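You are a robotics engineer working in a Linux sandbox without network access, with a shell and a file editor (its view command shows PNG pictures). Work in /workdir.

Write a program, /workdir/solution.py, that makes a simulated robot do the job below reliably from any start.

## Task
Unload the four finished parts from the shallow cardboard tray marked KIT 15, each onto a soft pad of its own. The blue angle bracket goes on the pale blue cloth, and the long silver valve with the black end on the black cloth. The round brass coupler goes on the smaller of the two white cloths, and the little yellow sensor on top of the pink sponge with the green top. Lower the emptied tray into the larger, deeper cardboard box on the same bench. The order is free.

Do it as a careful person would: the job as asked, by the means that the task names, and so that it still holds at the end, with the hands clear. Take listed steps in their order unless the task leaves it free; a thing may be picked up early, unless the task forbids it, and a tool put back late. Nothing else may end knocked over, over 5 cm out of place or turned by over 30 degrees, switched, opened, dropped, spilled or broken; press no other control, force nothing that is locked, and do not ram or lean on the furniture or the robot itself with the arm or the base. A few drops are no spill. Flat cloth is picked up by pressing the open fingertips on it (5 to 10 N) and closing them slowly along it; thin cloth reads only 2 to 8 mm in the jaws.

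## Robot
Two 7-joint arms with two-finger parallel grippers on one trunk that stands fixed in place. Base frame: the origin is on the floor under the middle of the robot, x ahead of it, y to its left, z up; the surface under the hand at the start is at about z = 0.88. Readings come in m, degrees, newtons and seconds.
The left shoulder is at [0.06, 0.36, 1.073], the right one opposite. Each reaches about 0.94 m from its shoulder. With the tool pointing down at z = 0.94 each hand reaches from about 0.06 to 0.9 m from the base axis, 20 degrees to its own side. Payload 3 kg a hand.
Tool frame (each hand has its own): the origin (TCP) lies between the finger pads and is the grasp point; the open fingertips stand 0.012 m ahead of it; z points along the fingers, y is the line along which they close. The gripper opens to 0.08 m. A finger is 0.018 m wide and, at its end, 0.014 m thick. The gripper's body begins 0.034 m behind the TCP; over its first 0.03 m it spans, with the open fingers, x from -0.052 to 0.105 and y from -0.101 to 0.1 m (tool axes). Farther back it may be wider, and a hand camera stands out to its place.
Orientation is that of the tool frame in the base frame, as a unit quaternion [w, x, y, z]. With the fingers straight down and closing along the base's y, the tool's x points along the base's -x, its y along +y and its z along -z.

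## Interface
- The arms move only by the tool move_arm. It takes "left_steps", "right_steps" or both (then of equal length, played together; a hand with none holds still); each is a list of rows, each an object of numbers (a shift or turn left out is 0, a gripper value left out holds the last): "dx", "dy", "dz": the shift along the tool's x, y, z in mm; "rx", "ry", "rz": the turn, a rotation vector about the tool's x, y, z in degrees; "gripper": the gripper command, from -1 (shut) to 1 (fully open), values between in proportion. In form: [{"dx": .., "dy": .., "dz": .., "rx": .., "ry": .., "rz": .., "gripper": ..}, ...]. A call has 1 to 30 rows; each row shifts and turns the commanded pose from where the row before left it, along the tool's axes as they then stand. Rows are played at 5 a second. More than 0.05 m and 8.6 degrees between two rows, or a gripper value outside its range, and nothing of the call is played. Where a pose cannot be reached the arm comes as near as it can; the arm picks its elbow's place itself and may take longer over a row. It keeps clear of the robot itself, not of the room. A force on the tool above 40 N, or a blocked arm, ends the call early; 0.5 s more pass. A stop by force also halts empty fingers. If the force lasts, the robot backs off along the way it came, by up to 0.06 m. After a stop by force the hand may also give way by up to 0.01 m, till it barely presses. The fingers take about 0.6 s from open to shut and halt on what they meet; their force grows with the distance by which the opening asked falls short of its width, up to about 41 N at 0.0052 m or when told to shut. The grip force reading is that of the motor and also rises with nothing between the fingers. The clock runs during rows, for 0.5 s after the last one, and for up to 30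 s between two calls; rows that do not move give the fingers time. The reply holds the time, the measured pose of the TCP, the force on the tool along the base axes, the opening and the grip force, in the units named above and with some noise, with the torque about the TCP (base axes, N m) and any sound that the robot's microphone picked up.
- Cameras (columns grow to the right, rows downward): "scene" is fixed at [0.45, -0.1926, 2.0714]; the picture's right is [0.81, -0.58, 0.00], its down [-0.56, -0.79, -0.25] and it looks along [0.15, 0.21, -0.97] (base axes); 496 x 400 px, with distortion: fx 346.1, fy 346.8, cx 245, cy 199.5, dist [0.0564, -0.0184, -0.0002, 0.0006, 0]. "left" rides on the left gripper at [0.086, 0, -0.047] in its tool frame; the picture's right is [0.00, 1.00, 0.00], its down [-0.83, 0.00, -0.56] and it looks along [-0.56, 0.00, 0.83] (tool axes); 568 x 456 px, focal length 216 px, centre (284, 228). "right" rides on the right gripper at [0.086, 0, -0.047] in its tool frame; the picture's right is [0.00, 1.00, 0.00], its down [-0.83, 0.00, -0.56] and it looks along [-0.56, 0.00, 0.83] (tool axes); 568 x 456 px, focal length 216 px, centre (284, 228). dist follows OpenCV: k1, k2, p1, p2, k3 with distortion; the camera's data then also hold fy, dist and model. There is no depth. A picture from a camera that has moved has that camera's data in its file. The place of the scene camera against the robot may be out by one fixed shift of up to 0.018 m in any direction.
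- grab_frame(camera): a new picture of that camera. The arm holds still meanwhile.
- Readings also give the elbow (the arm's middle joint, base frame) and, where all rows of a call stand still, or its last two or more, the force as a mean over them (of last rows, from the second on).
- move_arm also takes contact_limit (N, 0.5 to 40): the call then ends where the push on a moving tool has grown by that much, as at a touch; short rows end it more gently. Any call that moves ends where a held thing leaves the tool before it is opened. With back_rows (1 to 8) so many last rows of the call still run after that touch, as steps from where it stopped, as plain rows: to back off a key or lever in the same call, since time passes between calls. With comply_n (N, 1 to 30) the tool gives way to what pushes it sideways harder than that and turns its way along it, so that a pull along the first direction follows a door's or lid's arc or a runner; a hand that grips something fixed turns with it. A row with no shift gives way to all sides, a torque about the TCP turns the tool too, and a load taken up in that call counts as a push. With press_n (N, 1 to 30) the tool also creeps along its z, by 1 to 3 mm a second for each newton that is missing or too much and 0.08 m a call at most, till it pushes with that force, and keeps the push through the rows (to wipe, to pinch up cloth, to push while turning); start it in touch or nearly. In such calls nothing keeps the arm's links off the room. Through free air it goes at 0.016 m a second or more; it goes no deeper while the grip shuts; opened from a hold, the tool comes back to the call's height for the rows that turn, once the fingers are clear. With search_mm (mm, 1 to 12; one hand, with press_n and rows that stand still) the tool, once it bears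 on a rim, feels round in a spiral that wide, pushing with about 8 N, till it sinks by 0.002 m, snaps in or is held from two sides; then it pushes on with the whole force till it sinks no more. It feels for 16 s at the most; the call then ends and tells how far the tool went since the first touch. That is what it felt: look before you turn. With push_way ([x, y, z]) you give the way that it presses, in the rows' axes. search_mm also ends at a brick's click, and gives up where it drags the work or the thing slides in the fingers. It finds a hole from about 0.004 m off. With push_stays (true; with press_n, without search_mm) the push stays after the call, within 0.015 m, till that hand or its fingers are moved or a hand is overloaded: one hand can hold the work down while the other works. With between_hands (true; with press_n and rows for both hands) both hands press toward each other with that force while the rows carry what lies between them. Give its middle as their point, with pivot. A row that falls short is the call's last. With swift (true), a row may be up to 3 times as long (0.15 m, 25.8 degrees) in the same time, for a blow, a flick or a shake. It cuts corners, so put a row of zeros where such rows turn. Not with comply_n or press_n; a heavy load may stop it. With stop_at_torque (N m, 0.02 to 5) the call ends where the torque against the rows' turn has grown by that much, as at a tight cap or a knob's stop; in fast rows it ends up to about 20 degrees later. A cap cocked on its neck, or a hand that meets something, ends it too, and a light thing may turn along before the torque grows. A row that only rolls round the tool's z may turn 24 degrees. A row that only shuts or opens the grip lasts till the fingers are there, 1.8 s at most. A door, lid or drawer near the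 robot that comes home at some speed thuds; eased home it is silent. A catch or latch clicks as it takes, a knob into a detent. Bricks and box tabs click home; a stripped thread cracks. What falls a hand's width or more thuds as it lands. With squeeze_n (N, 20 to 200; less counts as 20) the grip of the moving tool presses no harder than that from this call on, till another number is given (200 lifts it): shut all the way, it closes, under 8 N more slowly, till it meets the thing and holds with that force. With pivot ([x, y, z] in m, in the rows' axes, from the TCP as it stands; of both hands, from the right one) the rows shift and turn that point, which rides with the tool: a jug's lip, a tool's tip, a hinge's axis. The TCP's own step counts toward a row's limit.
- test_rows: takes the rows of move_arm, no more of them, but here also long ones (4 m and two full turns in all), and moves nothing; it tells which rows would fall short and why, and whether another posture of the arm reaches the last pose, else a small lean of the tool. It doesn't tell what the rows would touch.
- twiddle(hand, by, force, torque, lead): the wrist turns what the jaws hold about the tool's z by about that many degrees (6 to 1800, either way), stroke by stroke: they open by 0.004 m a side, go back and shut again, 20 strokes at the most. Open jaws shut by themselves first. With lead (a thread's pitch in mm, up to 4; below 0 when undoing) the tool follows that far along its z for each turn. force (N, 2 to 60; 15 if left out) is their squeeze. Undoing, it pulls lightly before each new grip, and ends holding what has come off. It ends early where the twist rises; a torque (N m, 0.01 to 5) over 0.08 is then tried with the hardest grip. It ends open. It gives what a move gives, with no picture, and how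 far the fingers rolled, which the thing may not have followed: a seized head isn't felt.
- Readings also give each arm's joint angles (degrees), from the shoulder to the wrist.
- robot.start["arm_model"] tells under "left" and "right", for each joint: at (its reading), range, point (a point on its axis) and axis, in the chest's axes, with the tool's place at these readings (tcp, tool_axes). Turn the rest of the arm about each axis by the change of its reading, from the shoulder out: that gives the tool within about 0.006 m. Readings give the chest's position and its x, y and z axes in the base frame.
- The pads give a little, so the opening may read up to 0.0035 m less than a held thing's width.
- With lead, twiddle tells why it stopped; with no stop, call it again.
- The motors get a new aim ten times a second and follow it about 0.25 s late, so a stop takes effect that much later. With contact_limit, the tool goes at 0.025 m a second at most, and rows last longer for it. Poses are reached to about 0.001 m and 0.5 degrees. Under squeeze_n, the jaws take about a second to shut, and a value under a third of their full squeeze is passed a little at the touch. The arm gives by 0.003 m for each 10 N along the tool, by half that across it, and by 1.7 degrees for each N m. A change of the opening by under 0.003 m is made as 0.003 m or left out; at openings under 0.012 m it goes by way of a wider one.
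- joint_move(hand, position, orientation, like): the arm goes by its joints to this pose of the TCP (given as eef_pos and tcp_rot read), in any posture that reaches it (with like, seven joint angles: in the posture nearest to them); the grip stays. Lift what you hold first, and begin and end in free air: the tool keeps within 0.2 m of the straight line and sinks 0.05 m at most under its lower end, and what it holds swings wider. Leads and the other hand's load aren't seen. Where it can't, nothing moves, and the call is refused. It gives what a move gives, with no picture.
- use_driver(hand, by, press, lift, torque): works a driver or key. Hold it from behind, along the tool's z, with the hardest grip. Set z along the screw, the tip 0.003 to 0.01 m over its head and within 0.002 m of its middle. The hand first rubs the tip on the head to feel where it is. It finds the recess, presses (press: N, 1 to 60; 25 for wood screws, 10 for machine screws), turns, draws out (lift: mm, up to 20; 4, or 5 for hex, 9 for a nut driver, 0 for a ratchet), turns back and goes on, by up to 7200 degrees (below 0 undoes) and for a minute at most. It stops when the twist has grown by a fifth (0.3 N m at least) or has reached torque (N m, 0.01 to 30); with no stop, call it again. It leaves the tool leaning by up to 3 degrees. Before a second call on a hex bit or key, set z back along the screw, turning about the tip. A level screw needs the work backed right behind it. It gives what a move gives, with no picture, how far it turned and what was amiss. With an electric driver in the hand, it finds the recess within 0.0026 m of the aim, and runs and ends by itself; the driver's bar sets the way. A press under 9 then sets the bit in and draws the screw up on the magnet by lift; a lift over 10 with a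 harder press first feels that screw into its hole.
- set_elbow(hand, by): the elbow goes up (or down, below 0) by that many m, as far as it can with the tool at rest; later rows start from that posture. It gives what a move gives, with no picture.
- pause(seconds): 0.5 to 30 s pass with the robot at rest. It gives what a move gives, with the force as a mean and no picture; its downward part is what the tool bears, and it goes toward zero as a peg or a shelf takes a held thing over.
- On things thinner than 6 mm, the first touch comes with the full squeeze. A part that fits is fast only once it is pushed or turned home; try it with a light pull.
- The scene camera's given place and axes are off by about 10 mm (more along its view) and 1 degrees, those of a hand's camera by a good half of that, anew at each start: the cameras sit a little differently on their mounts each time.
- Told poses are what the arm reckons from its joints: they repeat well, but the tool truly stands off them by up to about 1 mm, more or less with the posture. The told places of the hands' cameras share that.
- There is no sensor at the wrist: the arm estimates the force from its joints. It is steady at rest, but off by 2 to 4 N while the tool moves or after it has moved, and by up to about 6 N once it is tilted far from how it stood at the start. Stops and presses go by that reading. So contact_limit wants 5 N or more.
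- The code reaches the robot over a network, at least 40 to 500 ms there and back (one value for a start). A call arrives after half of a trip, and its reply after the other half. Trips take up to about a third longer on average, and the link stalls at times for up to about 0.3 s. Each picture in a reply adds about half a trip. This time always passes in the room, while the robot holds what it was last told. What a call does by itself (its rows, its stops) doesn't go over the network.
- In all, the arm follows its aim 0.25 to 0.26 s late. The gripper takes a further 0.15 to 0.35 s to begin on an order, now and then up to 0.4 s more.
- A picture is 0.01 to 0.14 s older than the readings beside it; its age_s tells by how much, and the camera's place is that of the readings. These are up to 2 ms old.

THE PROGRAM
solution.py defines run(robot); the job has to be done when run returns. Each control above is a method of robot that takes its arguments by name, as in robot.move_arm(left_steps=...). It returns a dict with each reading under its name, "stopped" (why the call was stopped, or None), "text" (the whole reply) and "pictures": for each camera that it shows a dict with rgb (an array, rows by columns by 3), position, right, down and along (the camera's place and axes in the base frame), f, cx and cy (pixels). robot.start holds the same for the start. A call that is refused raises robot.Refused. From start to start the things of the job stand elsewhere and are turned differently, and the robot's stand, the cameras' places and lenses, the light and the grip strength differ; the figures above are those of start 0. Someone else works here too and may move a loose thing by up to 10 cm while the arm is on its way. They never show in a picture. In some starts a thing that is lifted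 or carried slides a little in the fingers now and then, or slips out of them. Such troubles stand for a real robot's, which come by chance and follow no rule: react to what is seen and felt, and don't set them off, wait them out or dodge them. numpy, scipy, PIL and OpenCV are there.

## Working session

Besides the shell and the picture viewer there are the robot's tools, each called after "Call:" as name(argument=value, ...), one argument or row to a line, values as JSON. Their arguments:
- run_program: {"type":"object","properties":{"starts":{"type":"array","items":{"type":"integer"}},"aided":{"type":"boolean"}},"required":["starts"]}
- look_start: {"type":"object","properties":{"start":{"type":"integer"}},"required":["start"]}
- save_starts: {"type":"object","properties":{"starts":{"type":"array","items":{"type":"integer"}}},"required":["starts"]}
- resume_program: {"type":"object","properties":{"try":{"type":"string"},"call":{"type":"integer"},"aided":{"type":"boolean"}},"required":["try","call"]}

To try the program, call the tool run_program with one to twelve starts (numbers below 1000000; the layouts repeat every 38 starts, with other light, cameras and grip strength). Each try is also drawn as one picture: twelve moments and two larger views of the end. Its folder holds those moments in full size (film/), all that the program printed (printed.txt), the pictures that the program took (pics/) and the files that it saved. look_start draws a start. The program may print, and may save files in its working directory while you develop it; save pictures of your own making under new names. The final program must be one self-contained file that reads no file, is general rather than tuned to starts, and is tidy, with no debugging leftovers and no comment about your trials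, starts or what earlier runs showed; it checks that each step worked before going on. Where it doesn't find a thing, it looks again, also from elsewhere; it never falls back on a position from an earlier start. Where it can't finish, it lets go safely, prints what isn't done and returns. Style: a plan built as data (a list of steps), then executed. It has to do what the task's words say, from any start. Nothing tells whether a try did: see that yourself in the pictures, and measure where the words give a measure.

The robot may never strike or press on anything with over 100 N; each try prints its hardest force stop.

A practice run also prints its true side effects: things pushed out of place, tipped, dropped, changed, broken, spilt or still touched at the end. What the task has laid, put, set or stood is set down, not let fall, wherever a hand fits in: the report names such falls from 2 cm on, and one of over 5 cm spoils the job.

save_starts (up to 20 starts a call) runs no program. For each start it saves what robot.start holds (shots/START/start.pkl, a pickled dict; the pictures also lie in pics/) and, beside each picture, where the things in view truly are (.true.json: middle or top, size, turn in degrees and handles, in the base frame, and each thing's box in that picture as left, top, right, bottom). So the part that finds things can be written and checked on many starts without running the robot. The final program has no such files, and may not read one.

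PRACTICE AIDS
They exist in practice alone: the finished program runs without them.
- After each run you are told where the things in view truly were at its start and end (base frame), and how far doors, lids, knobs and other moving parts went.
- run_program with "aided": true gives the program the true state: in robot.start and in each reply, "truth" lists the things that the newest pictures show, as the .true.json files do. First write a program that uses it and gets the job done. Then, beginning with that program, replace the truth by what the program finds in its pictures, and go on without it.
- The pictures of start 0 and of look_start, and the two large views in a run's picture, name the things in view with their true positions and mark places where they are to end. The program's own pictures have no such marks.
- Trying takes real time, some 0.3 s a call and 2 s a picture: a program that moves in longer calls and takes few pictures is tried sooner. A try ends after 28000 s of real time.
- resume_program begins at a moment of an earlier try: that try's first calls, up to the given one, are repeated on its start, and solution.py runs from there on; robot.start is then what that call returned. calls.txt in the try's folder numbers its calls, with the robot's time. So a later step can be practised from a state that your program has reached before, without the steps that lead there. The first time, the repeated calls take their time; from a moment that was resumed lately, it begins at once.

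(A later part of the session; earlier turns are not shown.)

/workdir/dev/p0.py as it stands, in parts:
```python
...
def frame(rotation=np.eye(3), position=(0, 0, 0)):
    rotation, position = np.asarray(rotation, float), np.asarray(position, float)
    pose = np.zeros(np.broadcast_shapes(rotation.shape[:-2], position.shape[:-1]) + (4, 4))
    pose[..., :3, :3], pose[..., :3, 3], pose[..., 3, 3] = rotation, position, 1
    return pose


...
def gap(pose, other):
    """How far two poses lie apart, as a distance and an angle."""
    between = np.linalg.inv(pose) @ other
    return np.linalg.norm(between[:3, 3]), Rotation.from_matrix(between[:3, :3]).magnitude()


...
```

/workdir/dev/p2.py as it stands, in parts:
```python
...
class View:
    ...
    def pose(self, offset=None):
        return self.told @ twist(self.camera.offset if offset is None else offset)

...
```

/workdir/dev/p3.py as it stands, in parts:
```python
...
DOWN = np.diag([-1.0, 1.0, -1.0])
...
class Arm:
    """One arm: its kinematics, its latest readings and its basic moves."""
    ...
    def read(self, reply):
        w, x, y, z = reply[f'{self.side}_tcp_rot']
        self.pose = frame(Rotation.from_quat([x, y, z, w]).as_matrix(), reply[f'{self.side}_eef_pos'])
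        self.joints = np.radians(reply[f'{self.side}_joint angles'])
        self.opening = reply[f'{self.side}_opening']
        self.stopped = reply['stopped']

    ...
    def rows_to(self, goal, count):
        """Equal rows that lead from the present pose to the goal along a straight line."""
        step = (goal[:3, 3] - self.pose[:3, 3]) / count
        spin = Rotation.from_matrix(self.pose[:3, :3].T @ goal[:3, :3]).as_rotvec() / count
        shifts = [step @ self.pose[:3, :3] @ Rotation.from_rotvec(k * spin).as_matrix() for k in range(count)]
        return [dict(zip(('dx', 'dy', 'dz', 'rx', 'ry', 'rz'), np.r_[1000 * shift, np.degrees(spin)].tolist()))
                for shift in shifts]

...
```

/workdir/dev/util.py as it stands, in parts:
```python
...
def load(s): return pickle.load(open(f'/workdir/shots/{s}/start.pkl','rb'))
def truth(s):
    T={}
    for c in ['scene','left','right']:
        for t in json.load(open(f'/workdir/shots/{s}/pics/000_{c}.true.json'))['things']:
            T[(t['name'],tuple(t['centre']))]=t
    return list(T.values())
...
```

```bash
cd /workdir && python -c "
import pickle,numpy as np,cv2
L=pickle.load(open('runs/003_start0/log.pkl','rb'))
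P=[(i,c,p) for i,r in enumerate(L) for c,p in r['pictures'].items() if c!='scene']
for i,c,p in P: print(i,c,np.round(p['position'],3),np.round(p['along'],2))
ims=[p['rgb'][...,::-1] for i,c,p in P][:12]
cv2.imwrite('tmp/a.png',np.vstack([np.hstack(ims[i:i+3]) for i in range(0,12,3)]))
"
```

```text
0 right [ 0.463 -0.2    1.247] [ 0.56  0.   -0.83]
1 right [0.614 0.023 1.146] [ 0.56  0.   -0.83]
2 right [0.612 0.022 1.047] [ 0.56  0.   -0.83]
3 right [0.552 0.022 1.048] [ 0.56  0.   -0.83]
4 right [0.614 0.022 1.074] [ 0.25  0.   -0.97]
5 right [ 0.648 -0.069  1.047] [ 0.28  0.48 -0.83]
6 right [ 0.752 -0.07   1.047] [-0.28  0.49 -0.82]
7 right [0.646 0.114 1.047] [ 0.28 -0.49 -0.83]
8 right [0.718 0.125 1.047] [-0.09 -0.55 -0.83]
9 right [ 0.463 -0.098  1.197] [ 0.57  0.   -0.82]
10 right [ 0.463 -0.098  1.197] [ 0.57  0.   -0.82]
11 right [ 0.463 -0.098  1.197] [ 0.57  0.   -0.82]
13 right [ 0.468 -0.012  1.232] [ 0.24 -0.65 -0.72]
14 right [ 0.698 -0.008  1.233] [ 0.   -0.69 -0.72]
15 right [ 0.699 -0.008  1.081] [ 0.   -0.7  -0.72]
16 right [ 0.454 -0.1    1.172] [ 0.98 -0.   -0.18]
17 right [0.454 0.    1.023] [ 0.98  0.   -0.19]
18 left [0.551 0.447 1.115] [ 0.   -0.81 -0.59]
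```

View /workdir/tmp/a.png

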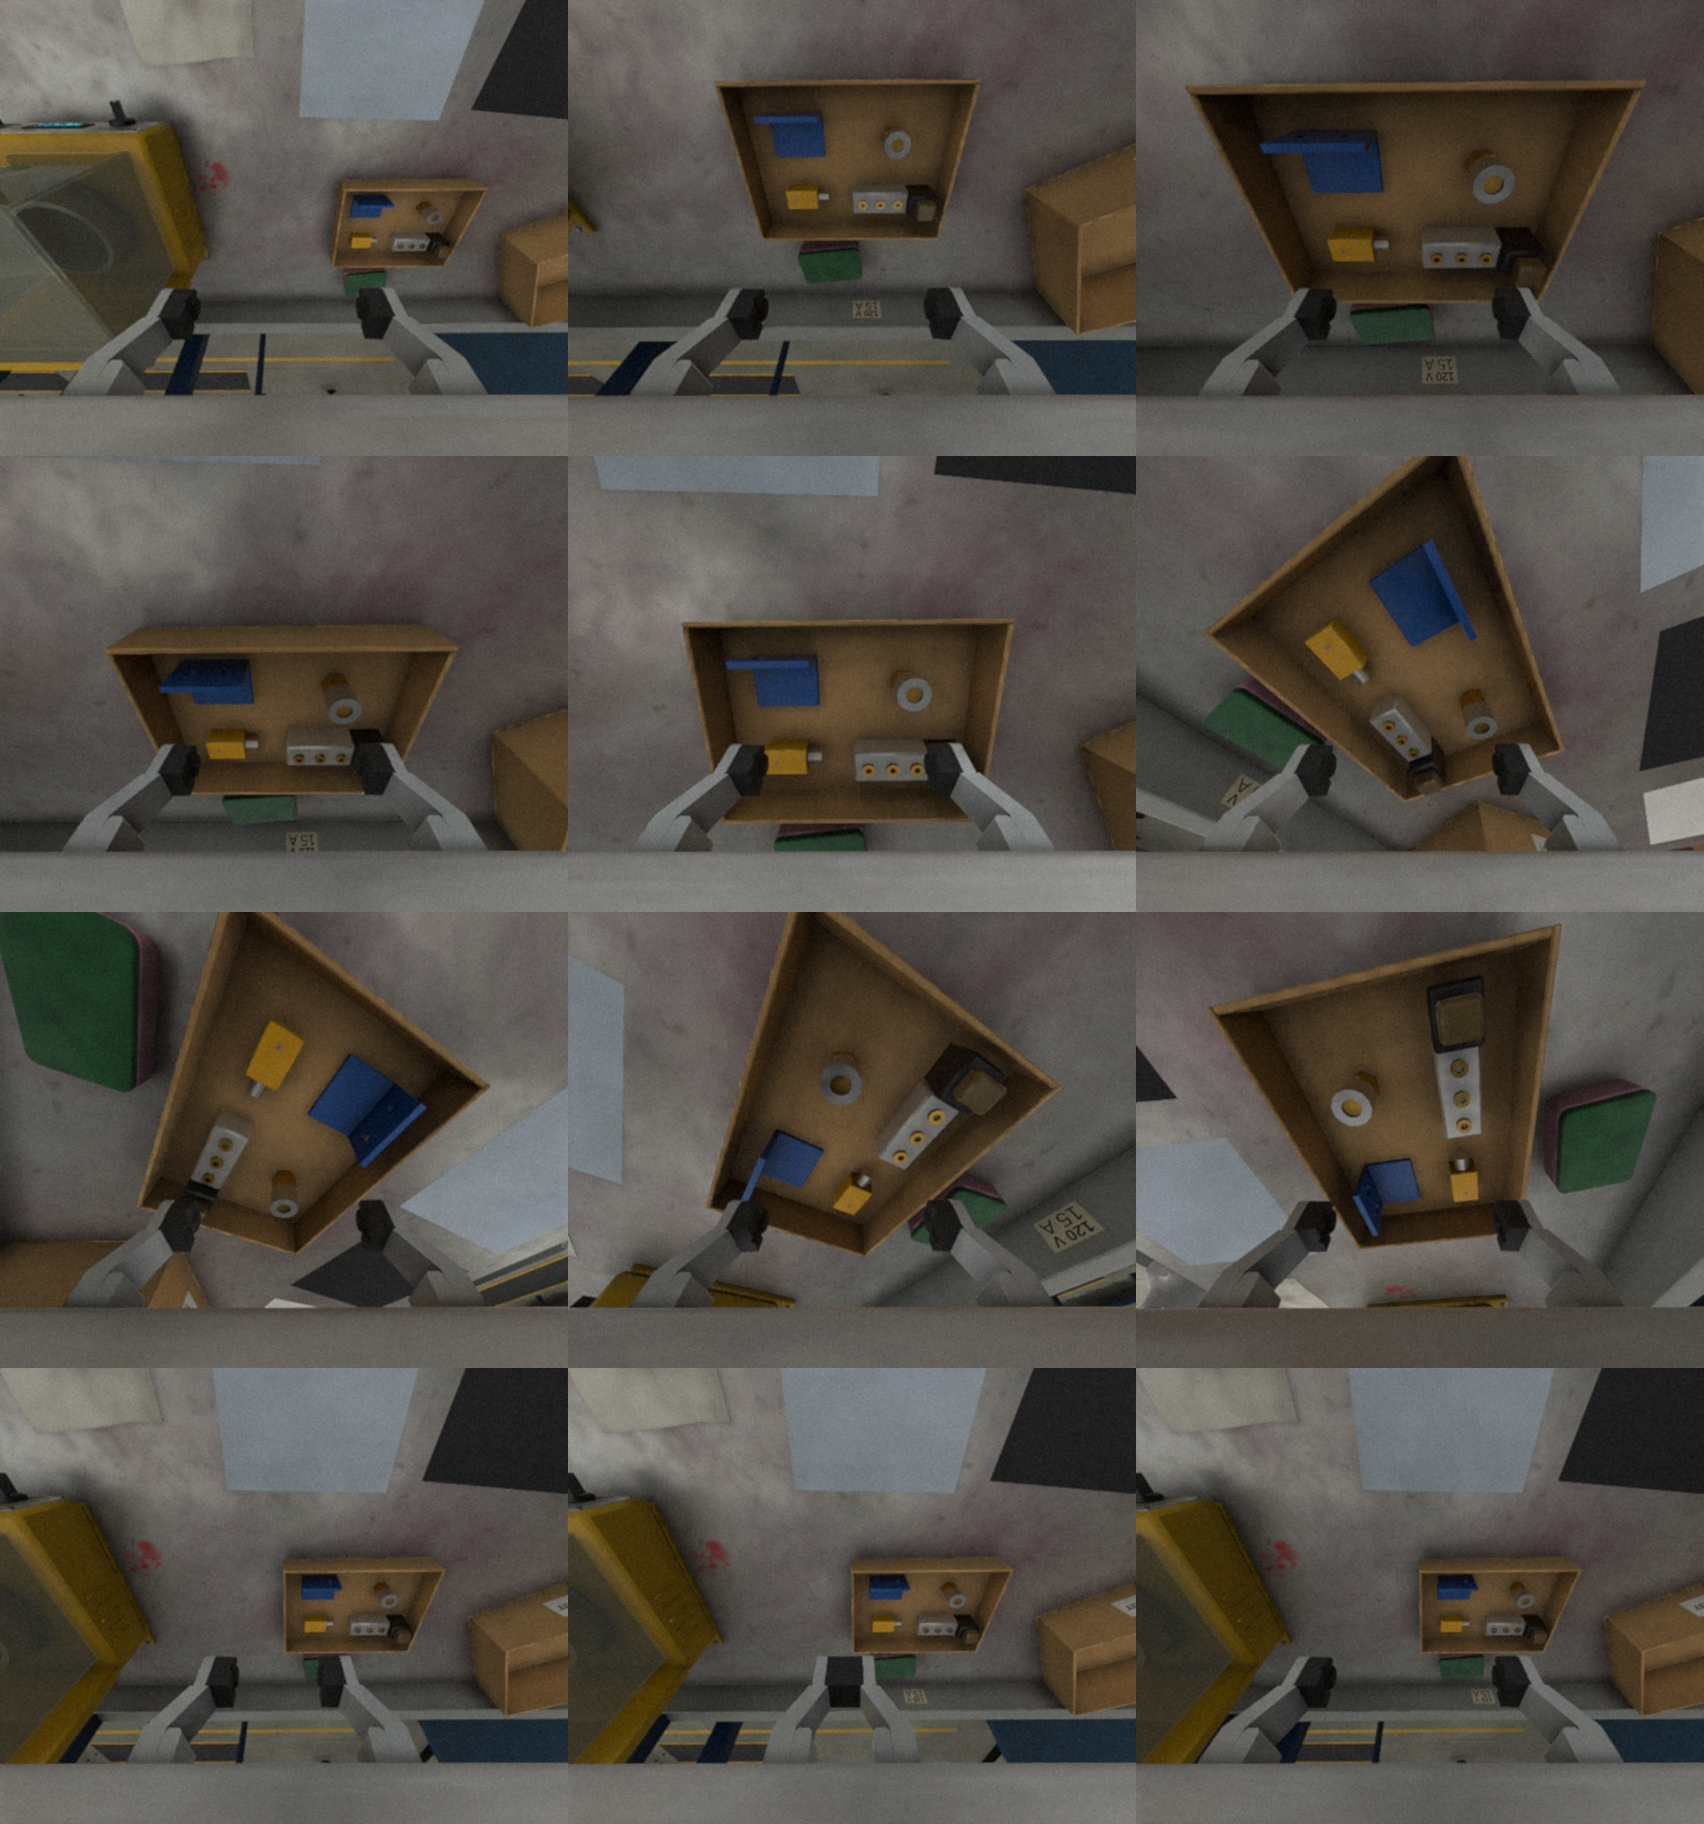

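```bash
cd /workdir && cat > dev/zlog.py <<'EOF'


# ---- dev logging (not part of the final program)
import pickle as _pickle, time as _time, traceback as _tb
_run = run
class _Logged:
    def __init__(s, robot):
        s._r = robot; s.start = robot.start; s.Refused = robot.Refused; s.log = [('start', {}, dict(robot.start))]
    def __getattr__(s, name):
        f = getattr(s._r, name)
        def call(**k):
            r = f(**k); s.log.append((name, k, dict(r)))
            if name != 'grab_frame':
                h = k.get('hand') or ('left' if 'left_steps' in k else 'right')
                print('  #%d %s %s t=%.1f' % (len(s.log) - 1, name, h, r['time_s']), r[h + '_eef_pos'], 'open', r[h + '_opening'], 'F', r[h + '_wrist_force'], {a: b for a, b in k.items() if np.isscalar(b) and a != 'hand'} or '', (r['stopped'] or '')[:90])
            else: print('  #%d pic %s' % (len(s.log) - 1, k['camera']))
            return r
        return call
def run(robot):
    L = _Logged(robot); t = _time.process_time()
    try: _run(L)
    except Exception: _tb.print_exc(file=__import__('sys').stdout)
    finally:
        print('cpu', round(_time.process_time() - t, 1)); _pickle.dump(L.log, open('log.pkl', 'wb'))
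EOF
cat > tmp/survey.py <<'EOF'

def run(robot):
    arms=[Arm(robot,s) for s in('left','right')]
    def both(goals):
        n=max(int(max(gap(a.pose,g)[0]/0.04,np.degrees(gap(a.pose,g)[1])/6))+1 for a,g in zip(arms,goals))
        r=robot.move_arm(**{a.side+'_steps':a.rows_to(g,n) for a,g in zip(arms,goals)})
        for a in arms: a.read(r)
    both([frame(DOWN,(*a.pose[:2,3],1.18)) for a in arms])
    for x,y in((0.52,0.16),(0.72,0.32),(0.32,0.42)):
        both([frame(DOWN,(x,y*a.outward,1.18)) for a in arms])
        for a in arms: robot.grab_frame(camera=a.side)
EOF
cat dev/p0.py dev/p2.py dev/p3.py tmp/survey.py dev/zlog.py > solution.py; python -c "
import sys; sys.path.insert(0,'dev')
import util as U
for s in range(28):
    d=U.load(s); print(s,d['left_eef_pos'],d['left_tcp_rot'],d['right_eef_pos'],d['right_tcp_rot'],[ (t['name'][:5],t['centre'][:2]) for t in U.truth(s) if t['name'] in('kit box','scouring sponge','shipping box','mixer turntable')])
"
```

```text
0 [0.5035, 0.352, 1.2502] [0.0, 0.0, 1.0, 0.0] [0.5813, -0.2016, 1.206] [0.001, 0.0, 1.0, 0.0] [('scour', [0.854, -0.009]), ('kit b', [0.7, 0.022]), ('shipp', [0.769, 0.451]), ('mixer', [0.64, -0.5])]
1 [0.4396, 0.2814, 1.2411] [0.0, 0.0, 1.0, 0.0] [0.6241, -0.1732, 1.2294] [-0.001, 0.0, 1.0, 0.001] [('scour', [0.544, 0.39]), ('kit b', [0.528, 0.15]), ('shipp', [0.498, -0.143])]
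2 [0.6033, 0.2372, 1.2835] [0.0, 0.0, 1.0, 0.0] [0.6428, -0.2441, 1.2397] [0.0, 0.0, 1.0, 0.0] [('scour', [0.9, -0.253]), ('kit b', [0.75, -0.058]), ('shipp', [0.805, 0.343]), ('mixer', [0.69, -0.55])]
3 [0.4932, 0.4748, 1.1616] [0.001, 0.0, 1.0, 0.0] [0.4773, -0.0865, 1.212] [0.0, 0.0, 1.0, 0.0] [('scour', [0.311, 0.671]), ('kit b', [0.5, 0.207]), ('shipp', [0.429, -0.246]), ('mixer', [0.56, 0.7])]
4 [0.4988, 0.1774, 1.2165] [0.0, 0.0, 1.0, 0.0] [0.4777, -0.238, 1.2327] [0.0, 0.0, 1.0, 0.0] [('scour', [0.819, -0.278]), ('kit b', [0.642, -0.15]), ('shipp', [0.732, 0.322])]
5 [0.5585, 0.302, 1.2863] [-0.001, 0.003, 1.0, 0.002] [0.5193, -0.2119, 1.2199] [0.0, 0.0, 1.0, 0.0] [('scour', [0.825, -0.322]), ('kit b', [0.75, 0.064]), ('shipp', [0.795, 0.394]), ('mixer', [0.69, -0.55])]
6 [0.5491, 0.1903, 1.2387] [0.0, 0.0, 1.0, 0.0] [0.5283, -0.307, 1.2328] [0.0, 0.0, 1.0, 0.0] [('scour', [0.873, -0.429]), ('kit b', [0.75, -0.079]), ('shipp', [0.808, 0.399]), ('mixer', [0.69, -0.65])]
7 [0.5844, 0.2841, 1.2577] [0.0, 0.0, 1.0, 0.0] [0.5323, -0.1963, 1.2015] [0.0, 0.001, 1.0, 0.0] [('kit b', [0.55, 0.113]), ('shipp', [0.529, -0.174]), ('mixer', [0.61, 0.6])]
8 [0.5586, 0.3943, 1.1616] [0.001, 0.0, 1.0, 0.001] [0.6193, -0.2122, 1.2911] [0.0, 0.0, 1.0, 0.0] [('scour', [0.402, 0.491]), ('kit b', [0.55, 0.094]), ('shipp', [0.518, -0.215]), ('mixer', [0.61, 0.65])]
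9 [0.5015, 0.2316, 1.2192] [0.0, 0.0, 1.0, 0.0] [0.5806, -0.1341, 1.2201] [0.001, -0.001, 1.0, 0.0] [('scour', [0.7, -0.31]), ('kit b', [0.7, 0.056]), ('shipp', [0.797, 0.38]), ('mixer', [0.64, -0.5])]
10 [0.6182, 0.2747, 1.2352] [0.0, 0.0, 1.0, 0.001] [0.6294, -0.2202, 1.2759] [0.0, 0.0, 1.0, 0.0] [('scour', [0.899, -0.26]), ('kit b', [0.771, -0.05]), ('shipp', [0.704, 0.415]), ('mixer', [0.64, -0.5])]
11 [0.4575, 0.1626, 1.2775] [0.0, 0.0, 1.0, 0.0] [0.5239, -0.2608, 1.2066] [0.0, 0.001, 1.0, 0.001] [('scour', [0.857, -0.187]), ('kit b', [0.8, 0.03]), ('shipp', [0.795, 0.395])]
12 [0.5605, 0.2889, 1.242] [0.0, -0.001, 1.0, 0.0] [0.5902, -0.1566, 1.2557] [0.0, 0.0, 1.0, 0.0] [('scour', [0.41, 0.377]), ('kit b', [0.6, 0.04]), ('shipp', [0.482, -0.367])]
13 [0.595, 0.3122, 1.2894] [0.0, 0.0, 1.0, 0.0] [0.5963, -0.1449, 1.2469] [0.001, -0.001, 1.0, -0.001] [('scour', [0.591, 0.317]), ('kit b', [0.55, 0.039]), ('shipp', [0.481, -0.274]), ('mixer', [0.61, 0.6])]
14 [0.5033, 0.3015, 1.2212] [0.0, 0.0, 1.0, 0.0] [0.4778, -0.0866, 1.2489] [0.001, 0.001, 1.0, 0.0] [('scour', [0.441, 0.506]), ('kit b', [0.545, 0.15]), ('shipp', [0.571, -0.222]), ('mixer', [0.66, 0.6])]
15 [0.5114, 0.2024, 1.2083] [0.0, 0.0, 1.0, 0.0] [0.5412, -0.2242, 1.2174] [-0.001, 0.0, 1.0, 0.0] [('scour', [0.81, -0.289]), ('kit b', [0.75, -0.041]), ('shipp', [0.792, 0.296]), ('mixer', [0.69, -0.55])]
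16 [0.5818, 0.1874, 1.2327] [0.0, 0.0, 1.0, 0.0] [0.5755, -0.2773, 1.243] [0.0, 0.0, 1.0, 0.0] [('scour', [0.347, 0.197]), ('kit b', [0.55, -0.004]), ('shipp', [0.511, -0.343])]
17 [0.5115, 0.1748, 1.2163] [0.0, 0.0, 1.0, 0.0] [0.4836, -0.1769, 1.2551] [0.0, 0.0, 1.0, 0.0] [('scour', [0.295, 0.203]), ('kit b', [0.5, 0.002]), ('shipp', [0.523, -0.395])]
18 [0.2645, 0.2065, 1.2838] [0.0, 0.0, 1.0, 0.0] [0.6082, -0.1142, 1.2456] [0.0, 0.0, 1.0, 0.0] [('scour', [0.386, 0.563]), ('kit b', [0.514, 0.15]), ('shipp', [0.555, -0.206])]
19 [0.4826, 0.3435, 1.2074] [-0.001, 0.002, 1.0, 0.0] [0.554, -0.08, 1.2316] [0.0, 0.0, 1.0, 0.0] [('scour', [0.419, 0.485]), ('kit b', [0.556, 0.2]), ('shipp', [0.586, -0.224]), ('mixer', [0.66, 0.65])]
20 [0.5118, 0.2828, 1.2757] [0.001, 0.001, 1.0, 0.0] [0.5983, -0.2325, 1.2908] [0.0, 0.0, 1.0, 0.0] [('scour', [0.287, 0.205]), ('kit b', [0.5, 0.057]), ('shipp', [0.46, -0.367]), ('mixer', [0.56, 0.6])]
21 [0.5909, 0.3274, 1.2137] [0.0, 0.002, 1.0, 0.001] [0.4983, -0.1567, 1.2644] [0.0, 0.0, 1.0, 0.0] [('scour', [0.445, 0.268]), ('kit b', [0.641, 0.15]), ('shipp', [0.531, -0.191]), ('mixer', [0.66, 0.6])]
22 [0.5931, 0.1539, 1.2174] [0.0, 0.0, 1.0, 0.0] [0.5267, -0.2069, 1.1967] [0.0, 0.0, 1.0, 0.002] [('scour', [0.805, -0.341]), ('kit b', [0.862, -0.1]), ('shipp', [0.806, 0.319]), ('mixer', [0.69, -0.55])]
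23 [0.2909, 0.1676, 1.2746] [0.0, 0.0, 1.0, 0.0] [0.6273, -0.1973, 1.1885] [0.0, 0.001, 1.0, 0.0] [('scour', [0.695, 0.339]), ('kit b', [0.6, 0.047]), ('shipp', [0.547, -0.288])]
24 [0.5482, 0.36, 1.2693] [0.0, 0.0, 1.0, 0.0] [0.6317, -0.2284, 1.2868] [-0.001, 0.0, 1.0, 0.001] [('scour', [0.521, 0.342]), ('kit b', [0.51, 0.15]), ('shipp', [0.599, -0.256]), ('mixer', [0.66, 0.6])]
25 [0.4654, 0.2756, 1.1897] [0.0, 0.0, 1.0, 0.0] [0.4829, -0.0492, 1.1952] [0.0, -0.001, 1.0, 0.0] [('scour', [0.336, 0.57]), ('kit b', [0.446, 0.15]), ('shipp', [0.453, -0.226]), ('mixer', [0.56, 0.6])]
26 [0.4252, 0.3388, 1.2108] [0.0, 0.0, 1.0, 0.0] [0.4783, -0.0802, 1.2691] [0.0, 0.0, 1.0, 0.0] [('scour', [0.714, 0.419]), ('kit b', [0.6, 0.162]), ('shipp', [0.537, -0.174]), ('mixer', [0.66, 0.65])]
27 [0.5256, 0.3431, 1.2544] [0.0, 0.0, 1.0, 0.0] [0.5326, -0.1407, 1.2251] [0.0, 0.0, 1.0, 0.0] [('scour', [0.346, 0.486]), ('kit b', [0.5, 0.072]), ('shipp', [0.421, -0.379]), ('mixer', [0.56, 0.6])]
```

Call:
run_program(
  starts=[0,1,2,3,4,5,6,7,8,9,10,11],
  aided=true,
)

```text
start 0: the program ran to its end; ended at 11 s after 10 calls; force stops 0; side effects: none; picture: runs/005_start0/film.png
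truly, at the start (base frame, m): angle bracket middle [0.663, -0.037, 0.906], turned 90.0 degrees; test square middle [0.4, -0.06, 0.88], its own corners [[0.293, 0.053, 0.88], [0.287, -0.166, 0.88], [0.507, -0.173, 0.88], [0.513, 0.047, 0.88]], 100% lying open; solenoid valve middle [0.741, 0.078, 0.904], turned 90.0 degrees; test square middle [0.4, 0.21, 0.88], its own corners [[0.3, 0.33, 0.88], [0.28, 0.111, 0.88], [0.499, 0.091, 0.88], [0.519, 0.31, 0.88]], 100% lying open; air coupler middle [0.666, 0.073, 0.903], turned 90.0 degrees; shop rag middle [0.357, -0.318, 0.881], its own corners [[0.442, -0.394, 0.881], [0.433, -0.237, 0.881], [0.276, -0.243, 0.881], [0.285, -0.4, 0.881]], 100% lying open; proximity sensor middle [0.738, -0.032, 0.895], turned 90.0 degrees; scouring sponge middle [0.854, -0.009, 0.896]; kit box middle [0.7, 0.022, 0.902], turned 90.0 degrees; shipping box middle [0.769, 0.451, 0.925], turned -61.0 degrees; mixer hood middle [0.61, -0.5, 1.083], turned to -0.0 degrees (shut 0.0, open 80.0); ink mixer speed dial middle [0.496, -0.415, 0.936], turned to -0.0 degrees (shut 0.0, open 60.0); mixer turntable middle [0.64, -0.5, 0.992], turned to 0.0 degrees (shut 0.0, open 360.0); test square middle [0.4, 0.48, 0.88], its own corners [[0.285, 0.585, 0.88], [0.295, 0.365, 0.88], [0.515, 0.375, 0.88], [0.505, 0.595, 0.88]], 100% lying open
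truly, at the end (base frame, m): angle bracket middle [0.663, -0.037, 0.906], turned 90.0 degrees; test square middle [0.4, -0.06, 0.88], its own corners [[0.293, 0.053, 0.88], [0.287, -0.166, 0.88], [0.507, -0.173, 0.88], [0.513, 0.047, 0.88]], 100% lying open; solenoid valve middle [0.741, 0.078, 0.904], turned 90.0 degrees; test square middle [0.4, 0.21, 0.88], its own corners [[0.3, 0.33, 0.88], [0.28, 0.111, 0.88], [0.499, 0.091, 0.88], [0.519, 0.31, 0.88]], 100% lying open; air coupler middle [0.666, 0.073, 0.903], turned 90.0 degrees; shop rag middle [0.357, -0.318, 0.881], its own corners [[0.442, -0.394, 0.881], [0.433, -0.237, 0.881], [0.276, -0.243, 0.881], [0.285, -0.4, 0.881]], 100% lying open; proximity sensor middle [0.738, -0.032, 0.895], turned 90.0 degrees; scouring sponge middle [0.854, -0.009, 0.896]; kit box middle [0.7, 0.022, 0.902], turned 90.0 degrees; shipping box middle [0.769, 0.451, 0.925], turned -61.0 degrees; ink mixer speed dial middle [0.496, -0.415, 0.936], turned to -0.0 degrees (shut 0.0, open 60.0); test square middle [0.4, 0.48, 0.88], its own corners [[0.285, 0.585, 0.88], [0.295, 0.365, 0.88], [0.515, 0.375, 0.88], [0.505, 0.595, 0.88]], 100% lying open; mixer hood middle [0.61, -0.5, 1.083], turned to -0.0 degrees (shut 0.0, open 80.0); ink mixer mix button middle [0.502, -0.585, 0.944], slid to -0.0 (shut 0.0, open 0.004); mixer turntable middle [0.64, -0.5, 0.992], turned to 0.0 degrees (shut 0.0, open 360.0); ink batch tub middle [0.402, -0.751, 0.936], turned -95.0 degrees
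truly, parts that move: mixer hood turns from 0 (shut) to 80 (open) degrees: -0 at the start, -0 to -0 on the way, -0 at the end; ink mixer speed dial turns from 0 (shut) to 60 (open) degrees: -0 at the start, -0 to -0 on the way, -0 at the end; mixer turntable turns from 0 (shut) to 360 (open) degrees: 0 at the start, 0 to 0 on the way, 0 at the end; ink mixer mix button slides from 0 (shut) to 4 (open) mm: -0 at the start, -0 to -0 on the way, -0 at the end
  #1 move_arm left t=1.0 [0.5038, 0.3519, 1.1808] open 0.0801 F [-0.6, 0.2, -0.5]  
  #2 move_arm left t=3.4 [0.5197, 0.1605, 1.1789] open 0.0801 F [0.4, -1.1, -1.5]  
  #3 pic left
  #4 pic right
  #5 move_arm left t=6.7 [0.7194, 0.3192, 1.1811] open 0.0801 F [-0.9, -0.6, 0.4]  
  #6 pic left
  #7 pic right
  #8 move_arm left t=10.7 [0.3218, 0.4212, 1.1791] open 0.0801 F [-0.5, -1.1, -0.7]  
  #9 pic left
  #10 pic right
cpu 0.1

start 1: the program ran to its end; ended at 12 s after 10 calls; force stops 0; side effects: none; picture: runs/005_start1/film.png
truly, at the start (base frame, m): angle bracket middle [0.565, 0.209, 0.906], turned -90.0 degrees; test square middle [0.9, 0.16, 0.88], its own corners [[1.007, 0.046, 0.88], [1.013, 0.266, 0.88], [0.793, 0.273, 0.88], [0.787, 0.053, 0.88]], 100% lying open; solenoid valve middle [0.487, 0.094, 0.904], turned -90.0 degrees; test square middle [0.9, -0.11, 0.88], its own corners [[0.999, -0.23, 0.88], [1.02, -0.011, 0.88], [0.8, 0.009, 0.88], [0.78, -0.21, 0.88]], 100% lying open; air coupler middle [0.562, 0.099, 0.903], turned -90.0 degrees; shop rag middle [0.943, 0.418, 0.881], its own corners [[0.858, 0.494, 0.881], [0.867, 0.337, 0.881], [1.024, 0.343, 0.881], [1.015, 0.5, 0.881]], 100% lying open; proximity sensor middle [0.49, 0.204, 0.895], turned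 -90.0 degrees; scouring sponge middle [0.544, 0.39, 0.896]; kit box middle [0.528, 0.15, 0.902], turned -90.0 degrees; shipping box middle [0.498, -0.143, 0.925], turned 85.0 degrees; mixer hood middle [0.69, 0.6, 1.083], turned to -0.0 degrees (shut 0.0, open 80.0)
truly, at the end (base frame, m): angle bracket middle [0.565, 0.209, 0.906], turned -90.0 degrees; test square middle [0.9, 0.16, 0.88], its own corners [[1.007, 0.046, 0.88], [1.013, 0.266, 0.88], [0.793, 0.273, 0.88], [0.787, 0.053, 0.88]], 100% lying open; solenoid valve middle [0.487, 0.094, 0.904], turned -90.0 degrees; test square middle [0.9, -0.11, 0.88], its own corners [[0.999, -0.23, 0.88], [1.02, -0.011, 0.88], [0.8, 0.009, 0.88], [0.78, -0.21, 0.88]], 100% lying open; air coupler middle [0.562, 0.099, 0.903], turned -90.0 degrees; shop rag middle [0.943, 0.418, 0.881], its own corners [[0.858, 0.494, 0.881], [0.867, 0.337, 0.881], [1.024, 0.343, 0.881], [1.015, 0.5, 0.881]], 100% lying open; proximity sensor middle [0.49, 0.204, 0.895], turned -90.0 degrees; scouring sponge middle [0.544, 0.39, 0.896]; kit box middle [0.528, 0.15, 0.902], turned -90.0 degrees; shipping box middle [0.498, -0.143, 0.925], turned 85.0 degrees; mixer hood middle [0.69, 0.6, 1.083], turned to -0.0 degrees (shut 0.0, open 80.0); mixer turntable middle [0.66, 0.6, 0.992], turned to 0.0 degrees (shut 0.0, open 360.0)
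truly, parts that move: mixer hood turns from 0 (shut) to 80 (open) degrees: -0 at the start, -0 to -0 on the way, -0 at the end; mixer turntable turns from 0 (shut) to 360 (open) degrees: 0 at the start, 0 to 0 on the way, 0 at the end; ink mixer speed dial turns from 0 (shut) to 60 (open) degrees: -0 at the start, -0 to -0 on the way, -0 at the end; ink mixer mix button slides from 0 (shut) to 4 (open) mm: -0 at the start, -0 to -0 on the way, -0 at the end
  #1 move_arm left t=1.1 [0.4397, 0.2815, 1.1795] open 0.0799 F [-1.1, -0.8, 2.2]  
  #2 move_arm left t=3.4 [0.5201, 0.1611, 1.1807] open 0.0799 F [0.1, -1.2, 1.2]  
  #3 pic left
  #4 pic right
  #5 move_arm left t=7.0 [0.7196, 0.3194, 1.1798] open 0.0799 F [-0.1, -1.5, 2.4]  
  #6 pic left
  #7 pic right
  #8 move_arm left t=11.5 [0.321, 0.4192, 1.1795] open 0.0799 F [0.5, 0.2, 0.7]  
  #9 pic left
  #10 pic right
cpu 0.1

start 2: the program ran to its end; ended at 11 s after 10 calls; force stops 0; side effects: none; picture: runs/005_start2/film.png
truly, at the start (base frame, m): angle bracket middle [0.713, -0.117, 0.906], turned 90.0 degrees; test square middle [0.45, -0.11, 0.88], its own corners [[0.343, 0.003, 0.88], [0.337, -0.217, 0.88], [0.557, -0.223, 0.88], [0.563, -0.003, 0.88]], 100% lying open; solenoid valve middle [0.791, -0.002, 0.904], turned 90.0 degrees; test square middle [0.45, 0.16, 0.88], its own corners [[0.35, 0.28, 0.88], [0.33, 0.06, 0.88], [0.55, 0.04, 0.88], [0.57, 0.26, 0.88]], 100% lying open; air coupler middle [0.716, -0.007, 0.903], turned 90.0 degrees; shop rag middle [0.407, -0.368, 0.881], its own corners [[0.492, -0.444, 0.881], [0.483, -0.287, 0.881], [0.326, -0.293, 0.881], [0.335, -0.451, 0.881]], 100% lying open; proximity sensor middle [0.788, -0.112, 0.895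], turned 90.0 degrees; scouring sponge middle [0.9, -0.253, 0.896]; kit box middle [0.75, -0.058, 0.902], turned 90.0 degrees; shipping box middle [0.805, 0.343, 0.925], turned -143.0 degrees; mixer hood middle [0.66, -0.55, 1.083], turned to -0.0 degrees (shut 0.0, open 80.0); ink mixer speed dial middle [0.546, -0.465, 0.936], turned to -0.0 degrees (shut 0.0, open 60.0); mixer turntable middle [0.69, -0.55, 0.992], turned to 0.0 degrees (shut 0.0, open 360.0)
truly, at the end (base frame, m): angle bracket middle [0.713, -0.117, 0.906], turned 90.0 degrees; test square middle [0.45, -0.11, 0.88], its own corners [[0.343, 0.003, 0.88], [0.337, -0.217, 0.88], [0.557, -0.223, 0.88], [0.563, -0.003, 0.88]], 100% lying open; solenoid valve middle [0.791, -0.002, 0.904], turned 90.0 degrees; test square middle [0.45, 0.16, 0.88], its own corners [[0.35, 0.28, 0.88], [0.33, 0.06, 0.88], [0.55, 0.04, 0.88], [0.57, 0.26, 0.88]], 100% lying open; air coupler middle [0.716, -0.007, 0.903], turned 90.0 degrees; shop rag middle [0.407, -0.368, 0.881], its own corners [[0.492, -0.444, 0.881], [0.483, -0.287, 0.881], [0.326, -0.293, 0.881], [0.335, -0.451, 0.881]], 100% lying open; proximity sensor middle [0.788, -0.112, 0.895], turned 90.0 degrees; scouring sponge middle [0.9, -0.253, 0.896]; kit box middle [0.75, -0.058, 0.902], turned 90.0 degrees; shipping box middle [0.805, 0.343, 0.925], turned -143.0 degrees; test square middle [0.45, 0.43, 0.88], its own corners [[0.335, 0.535, 0.88], [0.345, 0.315, 0.88], [0.565, 0.325, 0.88], [0.555, 0.545, 0.88]], 100% lying open; ink mixer speed dial middle [0.546, -0.465, 0.936], turned to -0.0 degrees (shut 0.0, open 60.0); mixer hood middle [0.66, -0.55, 1.083], turned to -0.0 degrees (shut 0.0, open 80.0); ink mixer mix button middle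 [0.552, -0.635, 0.944], slid to -0.0 (shut 0.0, open 0.004); mixer turntable middle [0.69, -0.55, 0.992], turned to 0.0 degrees (shut 0.0, open 360.0)
truly, parts that move: mixer hood turns from 0 (shut) to 80 (open) degrees: -0 at the start, -0 to -0 on the way, -0 at the end; ink mixer speed dial turns from 0 (shut) to 60 (open) degrees: -0 at the start, -0 to -0 on the way, -0 at the end; mixer turntable turns from 0 (shut) to 360 (open) degrees: 0 at the start, 0 to 0 on the way, 0 at the end; ink mixer mix button slides from 0 (shut) to 4 (open) mm: -0 at the start, -0 to -0 on the way, -0 at the end
  #1 move_arm left t=1.2 [0.6028, 0.2372, 1.1804] open 0.0799 F [0.0, -0.4, -0.1]  
  #2 move_arm left t=2.8 [0.5204, 0.1604, 1.1796] open 0.0799 F [0.3, -0.7, -0.9]  
  #3 pic left
  #4 pic right
  #5 move_arm left t=5.6 [0.7201, 0.3206, 1.1804] open 0.0799 F [0.7, -0.7, -1.0]  
  #6 pic left
  #7 pic right
  #8 move_arm left t=10.0 [0.3209, 0.419, 1.18] open 0.0799 F [-0.1, -1.4, -0.6]  
  #9 pic left
  #10 pic right
cpu 0.1

start 3: the program ran to its end; ended at 7 s after 10 calls; force stops 1, the hardest at 40 N; side effects: none; picture: runs/005_start3/film.png
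truly, at the start (base frame, m): angle bracket middle [0.537, 0.266, 0.906], turned -90.0 degrees; test square middle [0.8, 0.26, 0.88], its own corners [[0.907, 0.146, 0.88], [0.913, 0.366, 0.88], [0.694, 0.373, 0.88], [0.687, 0.153, 0.88]], 100% lying open; solenoid valve middle [0.459, 0.151, 0.904], turned -90.0 degrees; test square middle [0.8, -0.01, 0.88], its own corners [[0.899, -0.13, 0.88], [0.92, 0.089, 0.88], [0.7, 0.109, 0.88], [0.68, -0.11, 0.88]], 100% lying open; air coupler middle [0.534, 0.156, 0.903], turned -90.0 degrees; shop rag middle [0.843, 0.518, 0.881], its own corners [[0.758, 0.594, 0.881], [0.767, 0.437, 0.881], [0.924, 0.443, 0.881], [0.915, 0.6, 0.881]], 100% lying open; proximity sensor middle [0.462, 0.261, 0.895], turned -90.0 degrees; scouring sponge middle [0.311, 0.671, 0.896]; kit box middle [0.5, 0.207, 0.902], turned -90.0 degrees; shipping box middle [0.429, -0.246, 0.925], turned 106.0 degrees; mixer hood middle [0.59, 0.7, 1.083], turned to -0.0 degrees (shut 0.0, open 80.0); mixer turntable middle [0.56, 0.7, 0.992], turned to 0.0 degrees (shut 0.0, open 360.0); ink mixer speed dial middle [0.704, 0.615, 0.936], turned to -0.0 degrees (shut 0.0, open 60.0); ink tub middle [0.355, -0.032, 1.636], turned 115.0 degrees
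truly, at the end (base frame, m): angle bracket middle [0.537, 0.266, 0.906], turned -90.0 degrees; test square middle [0.8, 0.26, 0.88], its own corners [[0.907, 0.146, 0.88], [0.913, 0.366, 0.88], [0.694, 0.373, 0.88], [0.687, 0.153, 0.88]], 100% lying open; solenoid valve middle [0.459, 0.151, 0.904], turned -90.0 degrees; test square middle [0.8, -0.01, 0.88], its own corners [[0.899, -0.13, 0.88], [0.92, 0.089, 0.88], [0.7, 0.109, 0.88], [0.68, -0.11, 0.88]], 100% lying open; air coupler middle [0.534, 0.156, 0.903], turned -90.0 degrees; shop rag middle [0.843, 0.518, 0.881], its own corners [[0.758, 0.594, 0.881], [0.767, 0.437, 0.881], [0.924, 0.443, 0.881], [0.915, 0.6, 0.881]], 100% lying open; proximity sensor middle [0.462, 0.261, 0.895], turned -90.0 degrees; scouring sponge middle [0.311, 0.671, 0.896]; kit box middle [0.5, 0.207, 0.902], turned -90.0 degrees; shipping box middle [0.429, -0.246, 0.925], turned 106.0 degrees; mixer hood middle [0.59, 0.7, 1.083], turned to -0.0 degrees (shut 0.0, open 80.0); mixer turntable middle [0.56, 0.7, 0.992], turned to 0.0 degrees (shut 0.0, open 360.0)
truly, parts that move: mixer hood turns from 0 (shut) to 80 (open) degrees: -0 at the start, -0 to -0 on the way, -0 at the end; mixer turntable turns from 0 (shut) to 360 (open) degrees: 0 at the start, 0 to 0 on the way, 0 at the end; ink mixer speed dial turns from 0 (shut) to 60 (open) degrees: -0 at the start, -0 to -0 on the way, -0 at the end
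  #1 move_arm left t=0.8 [0.4931, 0.4752, 1.18] open 0.0799 F [0.5, -0.3, 0.8]  
  #2 move_arm left t=3.0 [0.5204, 0.1593, 1.1799] open 0.0799 F [-1.6, -1.9, 3.4]  
  #3 pic left
  #4 pic right
  #5 move_arm left t=4.4 [0.5769, 0.2064, 1.1791] open 0.0799 F [-2.5, -0.7, 2.2]  stopped in row 4 (right hand): the arm was blocked (forearm on something outside); the com
  #6 pic left
  #7 pic right
  #8 move_arm left t=6.9 [0.371, 0.3771, 1.1791] open 0.0799 F [-1.0, -0.9, 3.6]  stopped in row 9 (right hand): the force on the tool passed its limit at 40 N (the reading
  #9 pic left
  #10 pic right
cpu 0.1

start 4: the program ran to its end; ended at 10 s after 10 calls; force stops 0; side effects: none; picture: runs/005_start4/film.png
truly, at the start (base frame, m): angle bracket middle [0.606, -0.209, 0.906], turned 90.0 degrees; test square middle [0.4, -0.16, 0.88], its own corners [[0.293, -0.047, 0.88], [0.287, -0.266, 0.88], [0.507, -0.273, 0.88], [0.513, -0.053, 0.88]], 100% lying open; solenoid valve middle [0.683, -0.094, 0.904], turned 90.0 degrees; test square middle [0.4, 0.11, 0.88], its own corners [[0.3, 0.23, 0.88], [0.28, 0.011, 0.88], [0.5, -0.009, 0.88], [0.519, 0.21, 0.88]], 100% lying open; air coupler middle [0.608, -0.099, 0.903], turned 90.0 degrees; shop rag middle [0.357, -0.418, 0.881], its own corners [[0.442, -0.494, 0.881], [0.433, -0.337, 0.881], [0.276, -0.343, 0.881], [0.285, -0.5, 0.881]], 100% lying open; proximity sensor middle [0.681, -0.204, 0.895], turned 90.0 degrees; scouring sponge middle [0.819, -0.278, 0.896]; kit box middle [0.642, -0.15, 0.902], turned 90.0 degrees; shipping box middle [0.732, 0.322, 0.925], turned 111.0 degrees; test square middle [0.4, 0.38, 0.88], its own corners [[0.285, 0.485, 0.88], [0.295, 0.265,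 0.88], [0.515, 0.275, 0.88], [0.505, 0.495, 0.88]], 100% lying open; ink mixer speed dial middle [0.496, -0.515, 0.936], turned to -0.0 degrees (shut 0.0, open 60.0); mixer hood middle [0.61, -0.6, 1.083], turned to -0.0 degrees (shut 0.0, open 80.0)
truly, at the end (base frame, m): angle bracket middle [0.606, -0.209, 0.906], turned 90.0 degrees; test square middle [0.4, -0.16, 0.88], its own corners [[0.293, -0.047, 0.88], [0.287, -0.266, 0.88], [0.507, -0.273, 0.88], [0.513, -0.053, 0.88]], 100% lying open; solenoid valve middle [0.683, -0.094, 0.904], turned 90.0 degrees; test square middle [0.4, 0.11, 0.88], its own corners [[0.3, 0.23, 0.88], [0.28, 0.011, 0.88], [0.5, -0.009, 0.88], [0.519, 0.21, 0.88]], 100% lying open; air coupler middle [0.608, -0.099, 0.903], turned 90.0 degrees; shop rag middle [0.357, -0.418, 0.881], its own corners [[0.442, -0.494, 0.881], [0.433, -0.337, 0.881], [0.276, -0.343, 0.881], [0.285, -0.5, 0.881]], 100% lying open; proximity sensor middle [0.681, -0.204, 0.895], turned 90.0 degrees; scouring sponge middle [0.819, -0.278, 0.896]; kit box middle [0.642, -0.15, 0.902], turned 90.0 degrees; shipping box middle [0.732, 0.322, 0.925], turned 111.0 degrees; test square middle [0.4, 0.38, 0.88], its own corners [[0.285, 0.485, 0.88], [0.295, 0.265, 0.88], [0.515, 0.275, 0.88], [0.505, 0.495, 0.88]], 100% lying open; ink mixer speed dial middle [0.496, -0.515, 0.936], turned to -0.0 degrees (shut 0.0, open 60.0); mixer hood middle [0.61, -0.6, 1.083], turned to -0.0 degrees (shut 0.0, open 80.0); ink mixer mix button middle [0.502, -0.685, 0.944], slid to -0.0 (shut 0.0, open 0.004); mixer turntable middle [0.64, -0.6, 0.992], turned to 0.0 degrees (shut 0.0, open 360.0)
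truly, parts that move: ink mixer speed dial turns from 0 (shut) to 60 (open) degrees: -0 at the start, -0 to -0 on the way, -0 at the end; mixer hood turns from 0 (shut) to 80 (open) degrees: -0 at the start, -0 to -0 on the way, -0 at the end; mixer turntable turns from 0 (shut) to 360 (open) degrees: 0 at the start, 0 to 0 on the way, 0 at the end; ink mixer mix button slides from 0 (shut) to 4 (open) mm: -0 at the start, -0 to -0 on the way, -0 at the end
  #1 move_arm left t=1.0 [0.4988, 0.1776, 1.1795] open 0.0802 F [-0.4, 0.7, 1.1]  
  #2 move_arm left t=2.3 [0.5201, 0.1594, 1.1808] open 0.0802 F [-0.8, 2.6, 0.0]  
  #3 pic left
  #4 pic right
  #5 move_arm left t=5.5 [0.72, 0.3201, 1.1795] open 0.0802 F [1.0, 1.9, -0.6]  
  #6 pic left
  #7 pic right
  #8 move_arm left t=9.6 [0.3214, 0.4205, 1.1793] open 0.0802 F [-1.4, 2.2, 0.7]  
  #9 pic left
  #10 pic right
cpu 0.1

start 5: the program ran to its end; ended at 9 s after 10 calls; force stops 0; side effects: none; picture: runs/005_start5/film.png
truly, at the start (base frame, m): angle bracket middle [0.713, 0.005, 0.906], turned 90.0 degrees; test square middle [0.45, -0.11, 0.88], its own corners [[0.343, 0.003, 0.88], [0.337, -0.216, 0.88], [0.557, -0.223, 0.88], [0.563, -0.003, 0.88]], 100% lying open; solenoid valve middle [0.791, 0.12, 0.904], turned 90.0 degrees; test square middle [0.45, 0.16, 0.88], its own corners [[0.35, 0.28, 0.88], [0.33, 0.061, 0.88], [0.55, 0.041, 0.88], [0.569, 0.26, 0.88]], 100% lying open; air coupler middle [0.716, 0.115, 0.903], turned 90.0 degrees; shop rag middle [0.407, -0.368, 0.881], its own corners [[0.492, -0.444, 0.881], [0.483, -0.287, 0.881], [0.326, -0.293, 0.881], [0.335, -0.45, 0.881]], 100% lying open; proximity sensor middle [0.788, 0.01, 0.895], turned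 90.0 degrees; scouring sponge middle [0.825, -0.322, 0.896]; kit box middle [0.75, 0.064, 0.902], turned 90.0 degrees; shipping box middle [0.795, 0.394, 0.925], turned 162.0 degrees; ink mixer speed dial middle [0.546, -0.464, 0.936], turned to -0.0 degrees (shut 0.0, open 60.0); mixer hood middle [0.66, -0.55, 1.083], turned to -0.0 degrees (shut 0.0, open 80.0); test square middle [0.45, 0.43, 0.88], its own corners [[0.335, 0.535, 0.88], [0.345, 0.315, 0.88], [0.565, 0.325, 0.88], [0.555, 0.545, 0.88]], 100% lying open; mixer turntable middle [0.69, -0.55, 0.992], turned to 0.0 degrees (shut 0.0, open 360.0)
truly, at the end (base frame, m): angle bracket middle [0.713, 0.005, 0.906], turned 90.0 degrees; test square middle [0.45, -0.11, 0.88], its own corners [[0.343, 0.003, 0.88], [0.337, -0.216, 0.88], [0.557, -0.223, 0.88], [0.563, -0.003, 0.88]], 100% lying open; solenoid valve middle [0.791, 0.12, 0.904], turned 90.0 degrees; test square middle [0.45, 0.16, 0.88], its own corners [[0.35, 0.28, 0.88], [0.33, 0.061, 0.88], [0.55, 0.041, 0.88], [0.569, 0.26, 0.88]], 100% lying open; air coupler middle [0.716, 0.115, 0.903], turned 90.0 degrees; shop rag middle [0.407, -0.368, 0.881], its own corners [[0.492, -0.444, 0.881], [0.483, -0.287, 0.881], [0.326, -0.293, 0.881], [0.335, -0.45, 0.881]], 100% lying open; proximity sensor middle [0.788, 0.01, 0.895], turned 90.0 degrees; scouring sponge middle [0.825, -0.322, 0.896]; kit box middle [0.75, 0.064, 0.902], turned 90.0 degrees; shipping box middle [0.795, 0.394, 0.925], turned 162.0 degrees; test square middle [0.45, 0.43, 0.88], its own corners [[0.335, 0.535, 0.88], [0.345, 0.315, 0.88], [0.565, 0.325, 0.88], [0.555, 0.545, 0.88]], 100% lying open; ink mixer speed dial middle [0.546, -0.464, 0.936], turned to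 -0.0 degrees (shut 0.0, open 60.0); mixer hood middle [0.66, -0.55, 1.083], turned to -0.0 degrees (shut 0.0, open 80.0); ink mixer mix button middle [0.552, -0.635, 0.944], slid to -0.0 (shut 0.0, open 0.004); mixer turntable middle [0.69, -0.55, 0.992], turned to 0.0 degrees (shut 0.0, open 360.0)
truly, parts that move: ink mixer speed dial turns from 0 (shut) to 60 (open) degrees: -0 at the start, -0 to -0 on the way, -0 at the end; mixer hood turns from 0 (shut) to 80 (open) degrees: -0 at the start, -0 to -0 on the way, -0 at the end; mixer turntable turns from 0 (shut) to 360 (open) degrees: 0 at the start, 0 to 0 on the way, 0 at the end; ink mixer mix button slides from 0 (shut) to 4 (open) mm: -0 at the start, -0 to -0 on the way, -0 at the end
  #1 move_arm left t=1.2 [0.5585, 0.3015, 1.1802] open 0.0799 F [0.2, 1.6, 0.7]  
  #2 move_arm left t=2.7 [0.5197, 0.1597, 1.1792] open 0.0799 F [1.1, 3.1, 0.8]  
  #3 pic left
  #4 pic right
  #5 move_arm left t=5.3 [0.7193, 0.3211, 1.1802] open 0.0799 F [0.5, 1.3, 1.9]  
  #6 pic left
  #7 pic right
  #8 move_arm left t=8.9 [0.3202, 0.4204, 1.1794] open 0.0799 F [1.4, 1.2, 0.3]  
  #9 pic left
  #10 pic right
cpu 0.1

start 6: the program ran to its end; ended at 9 s after 10 calls; force stops 0; side effects: none; picture: runs/005_start6/film.png
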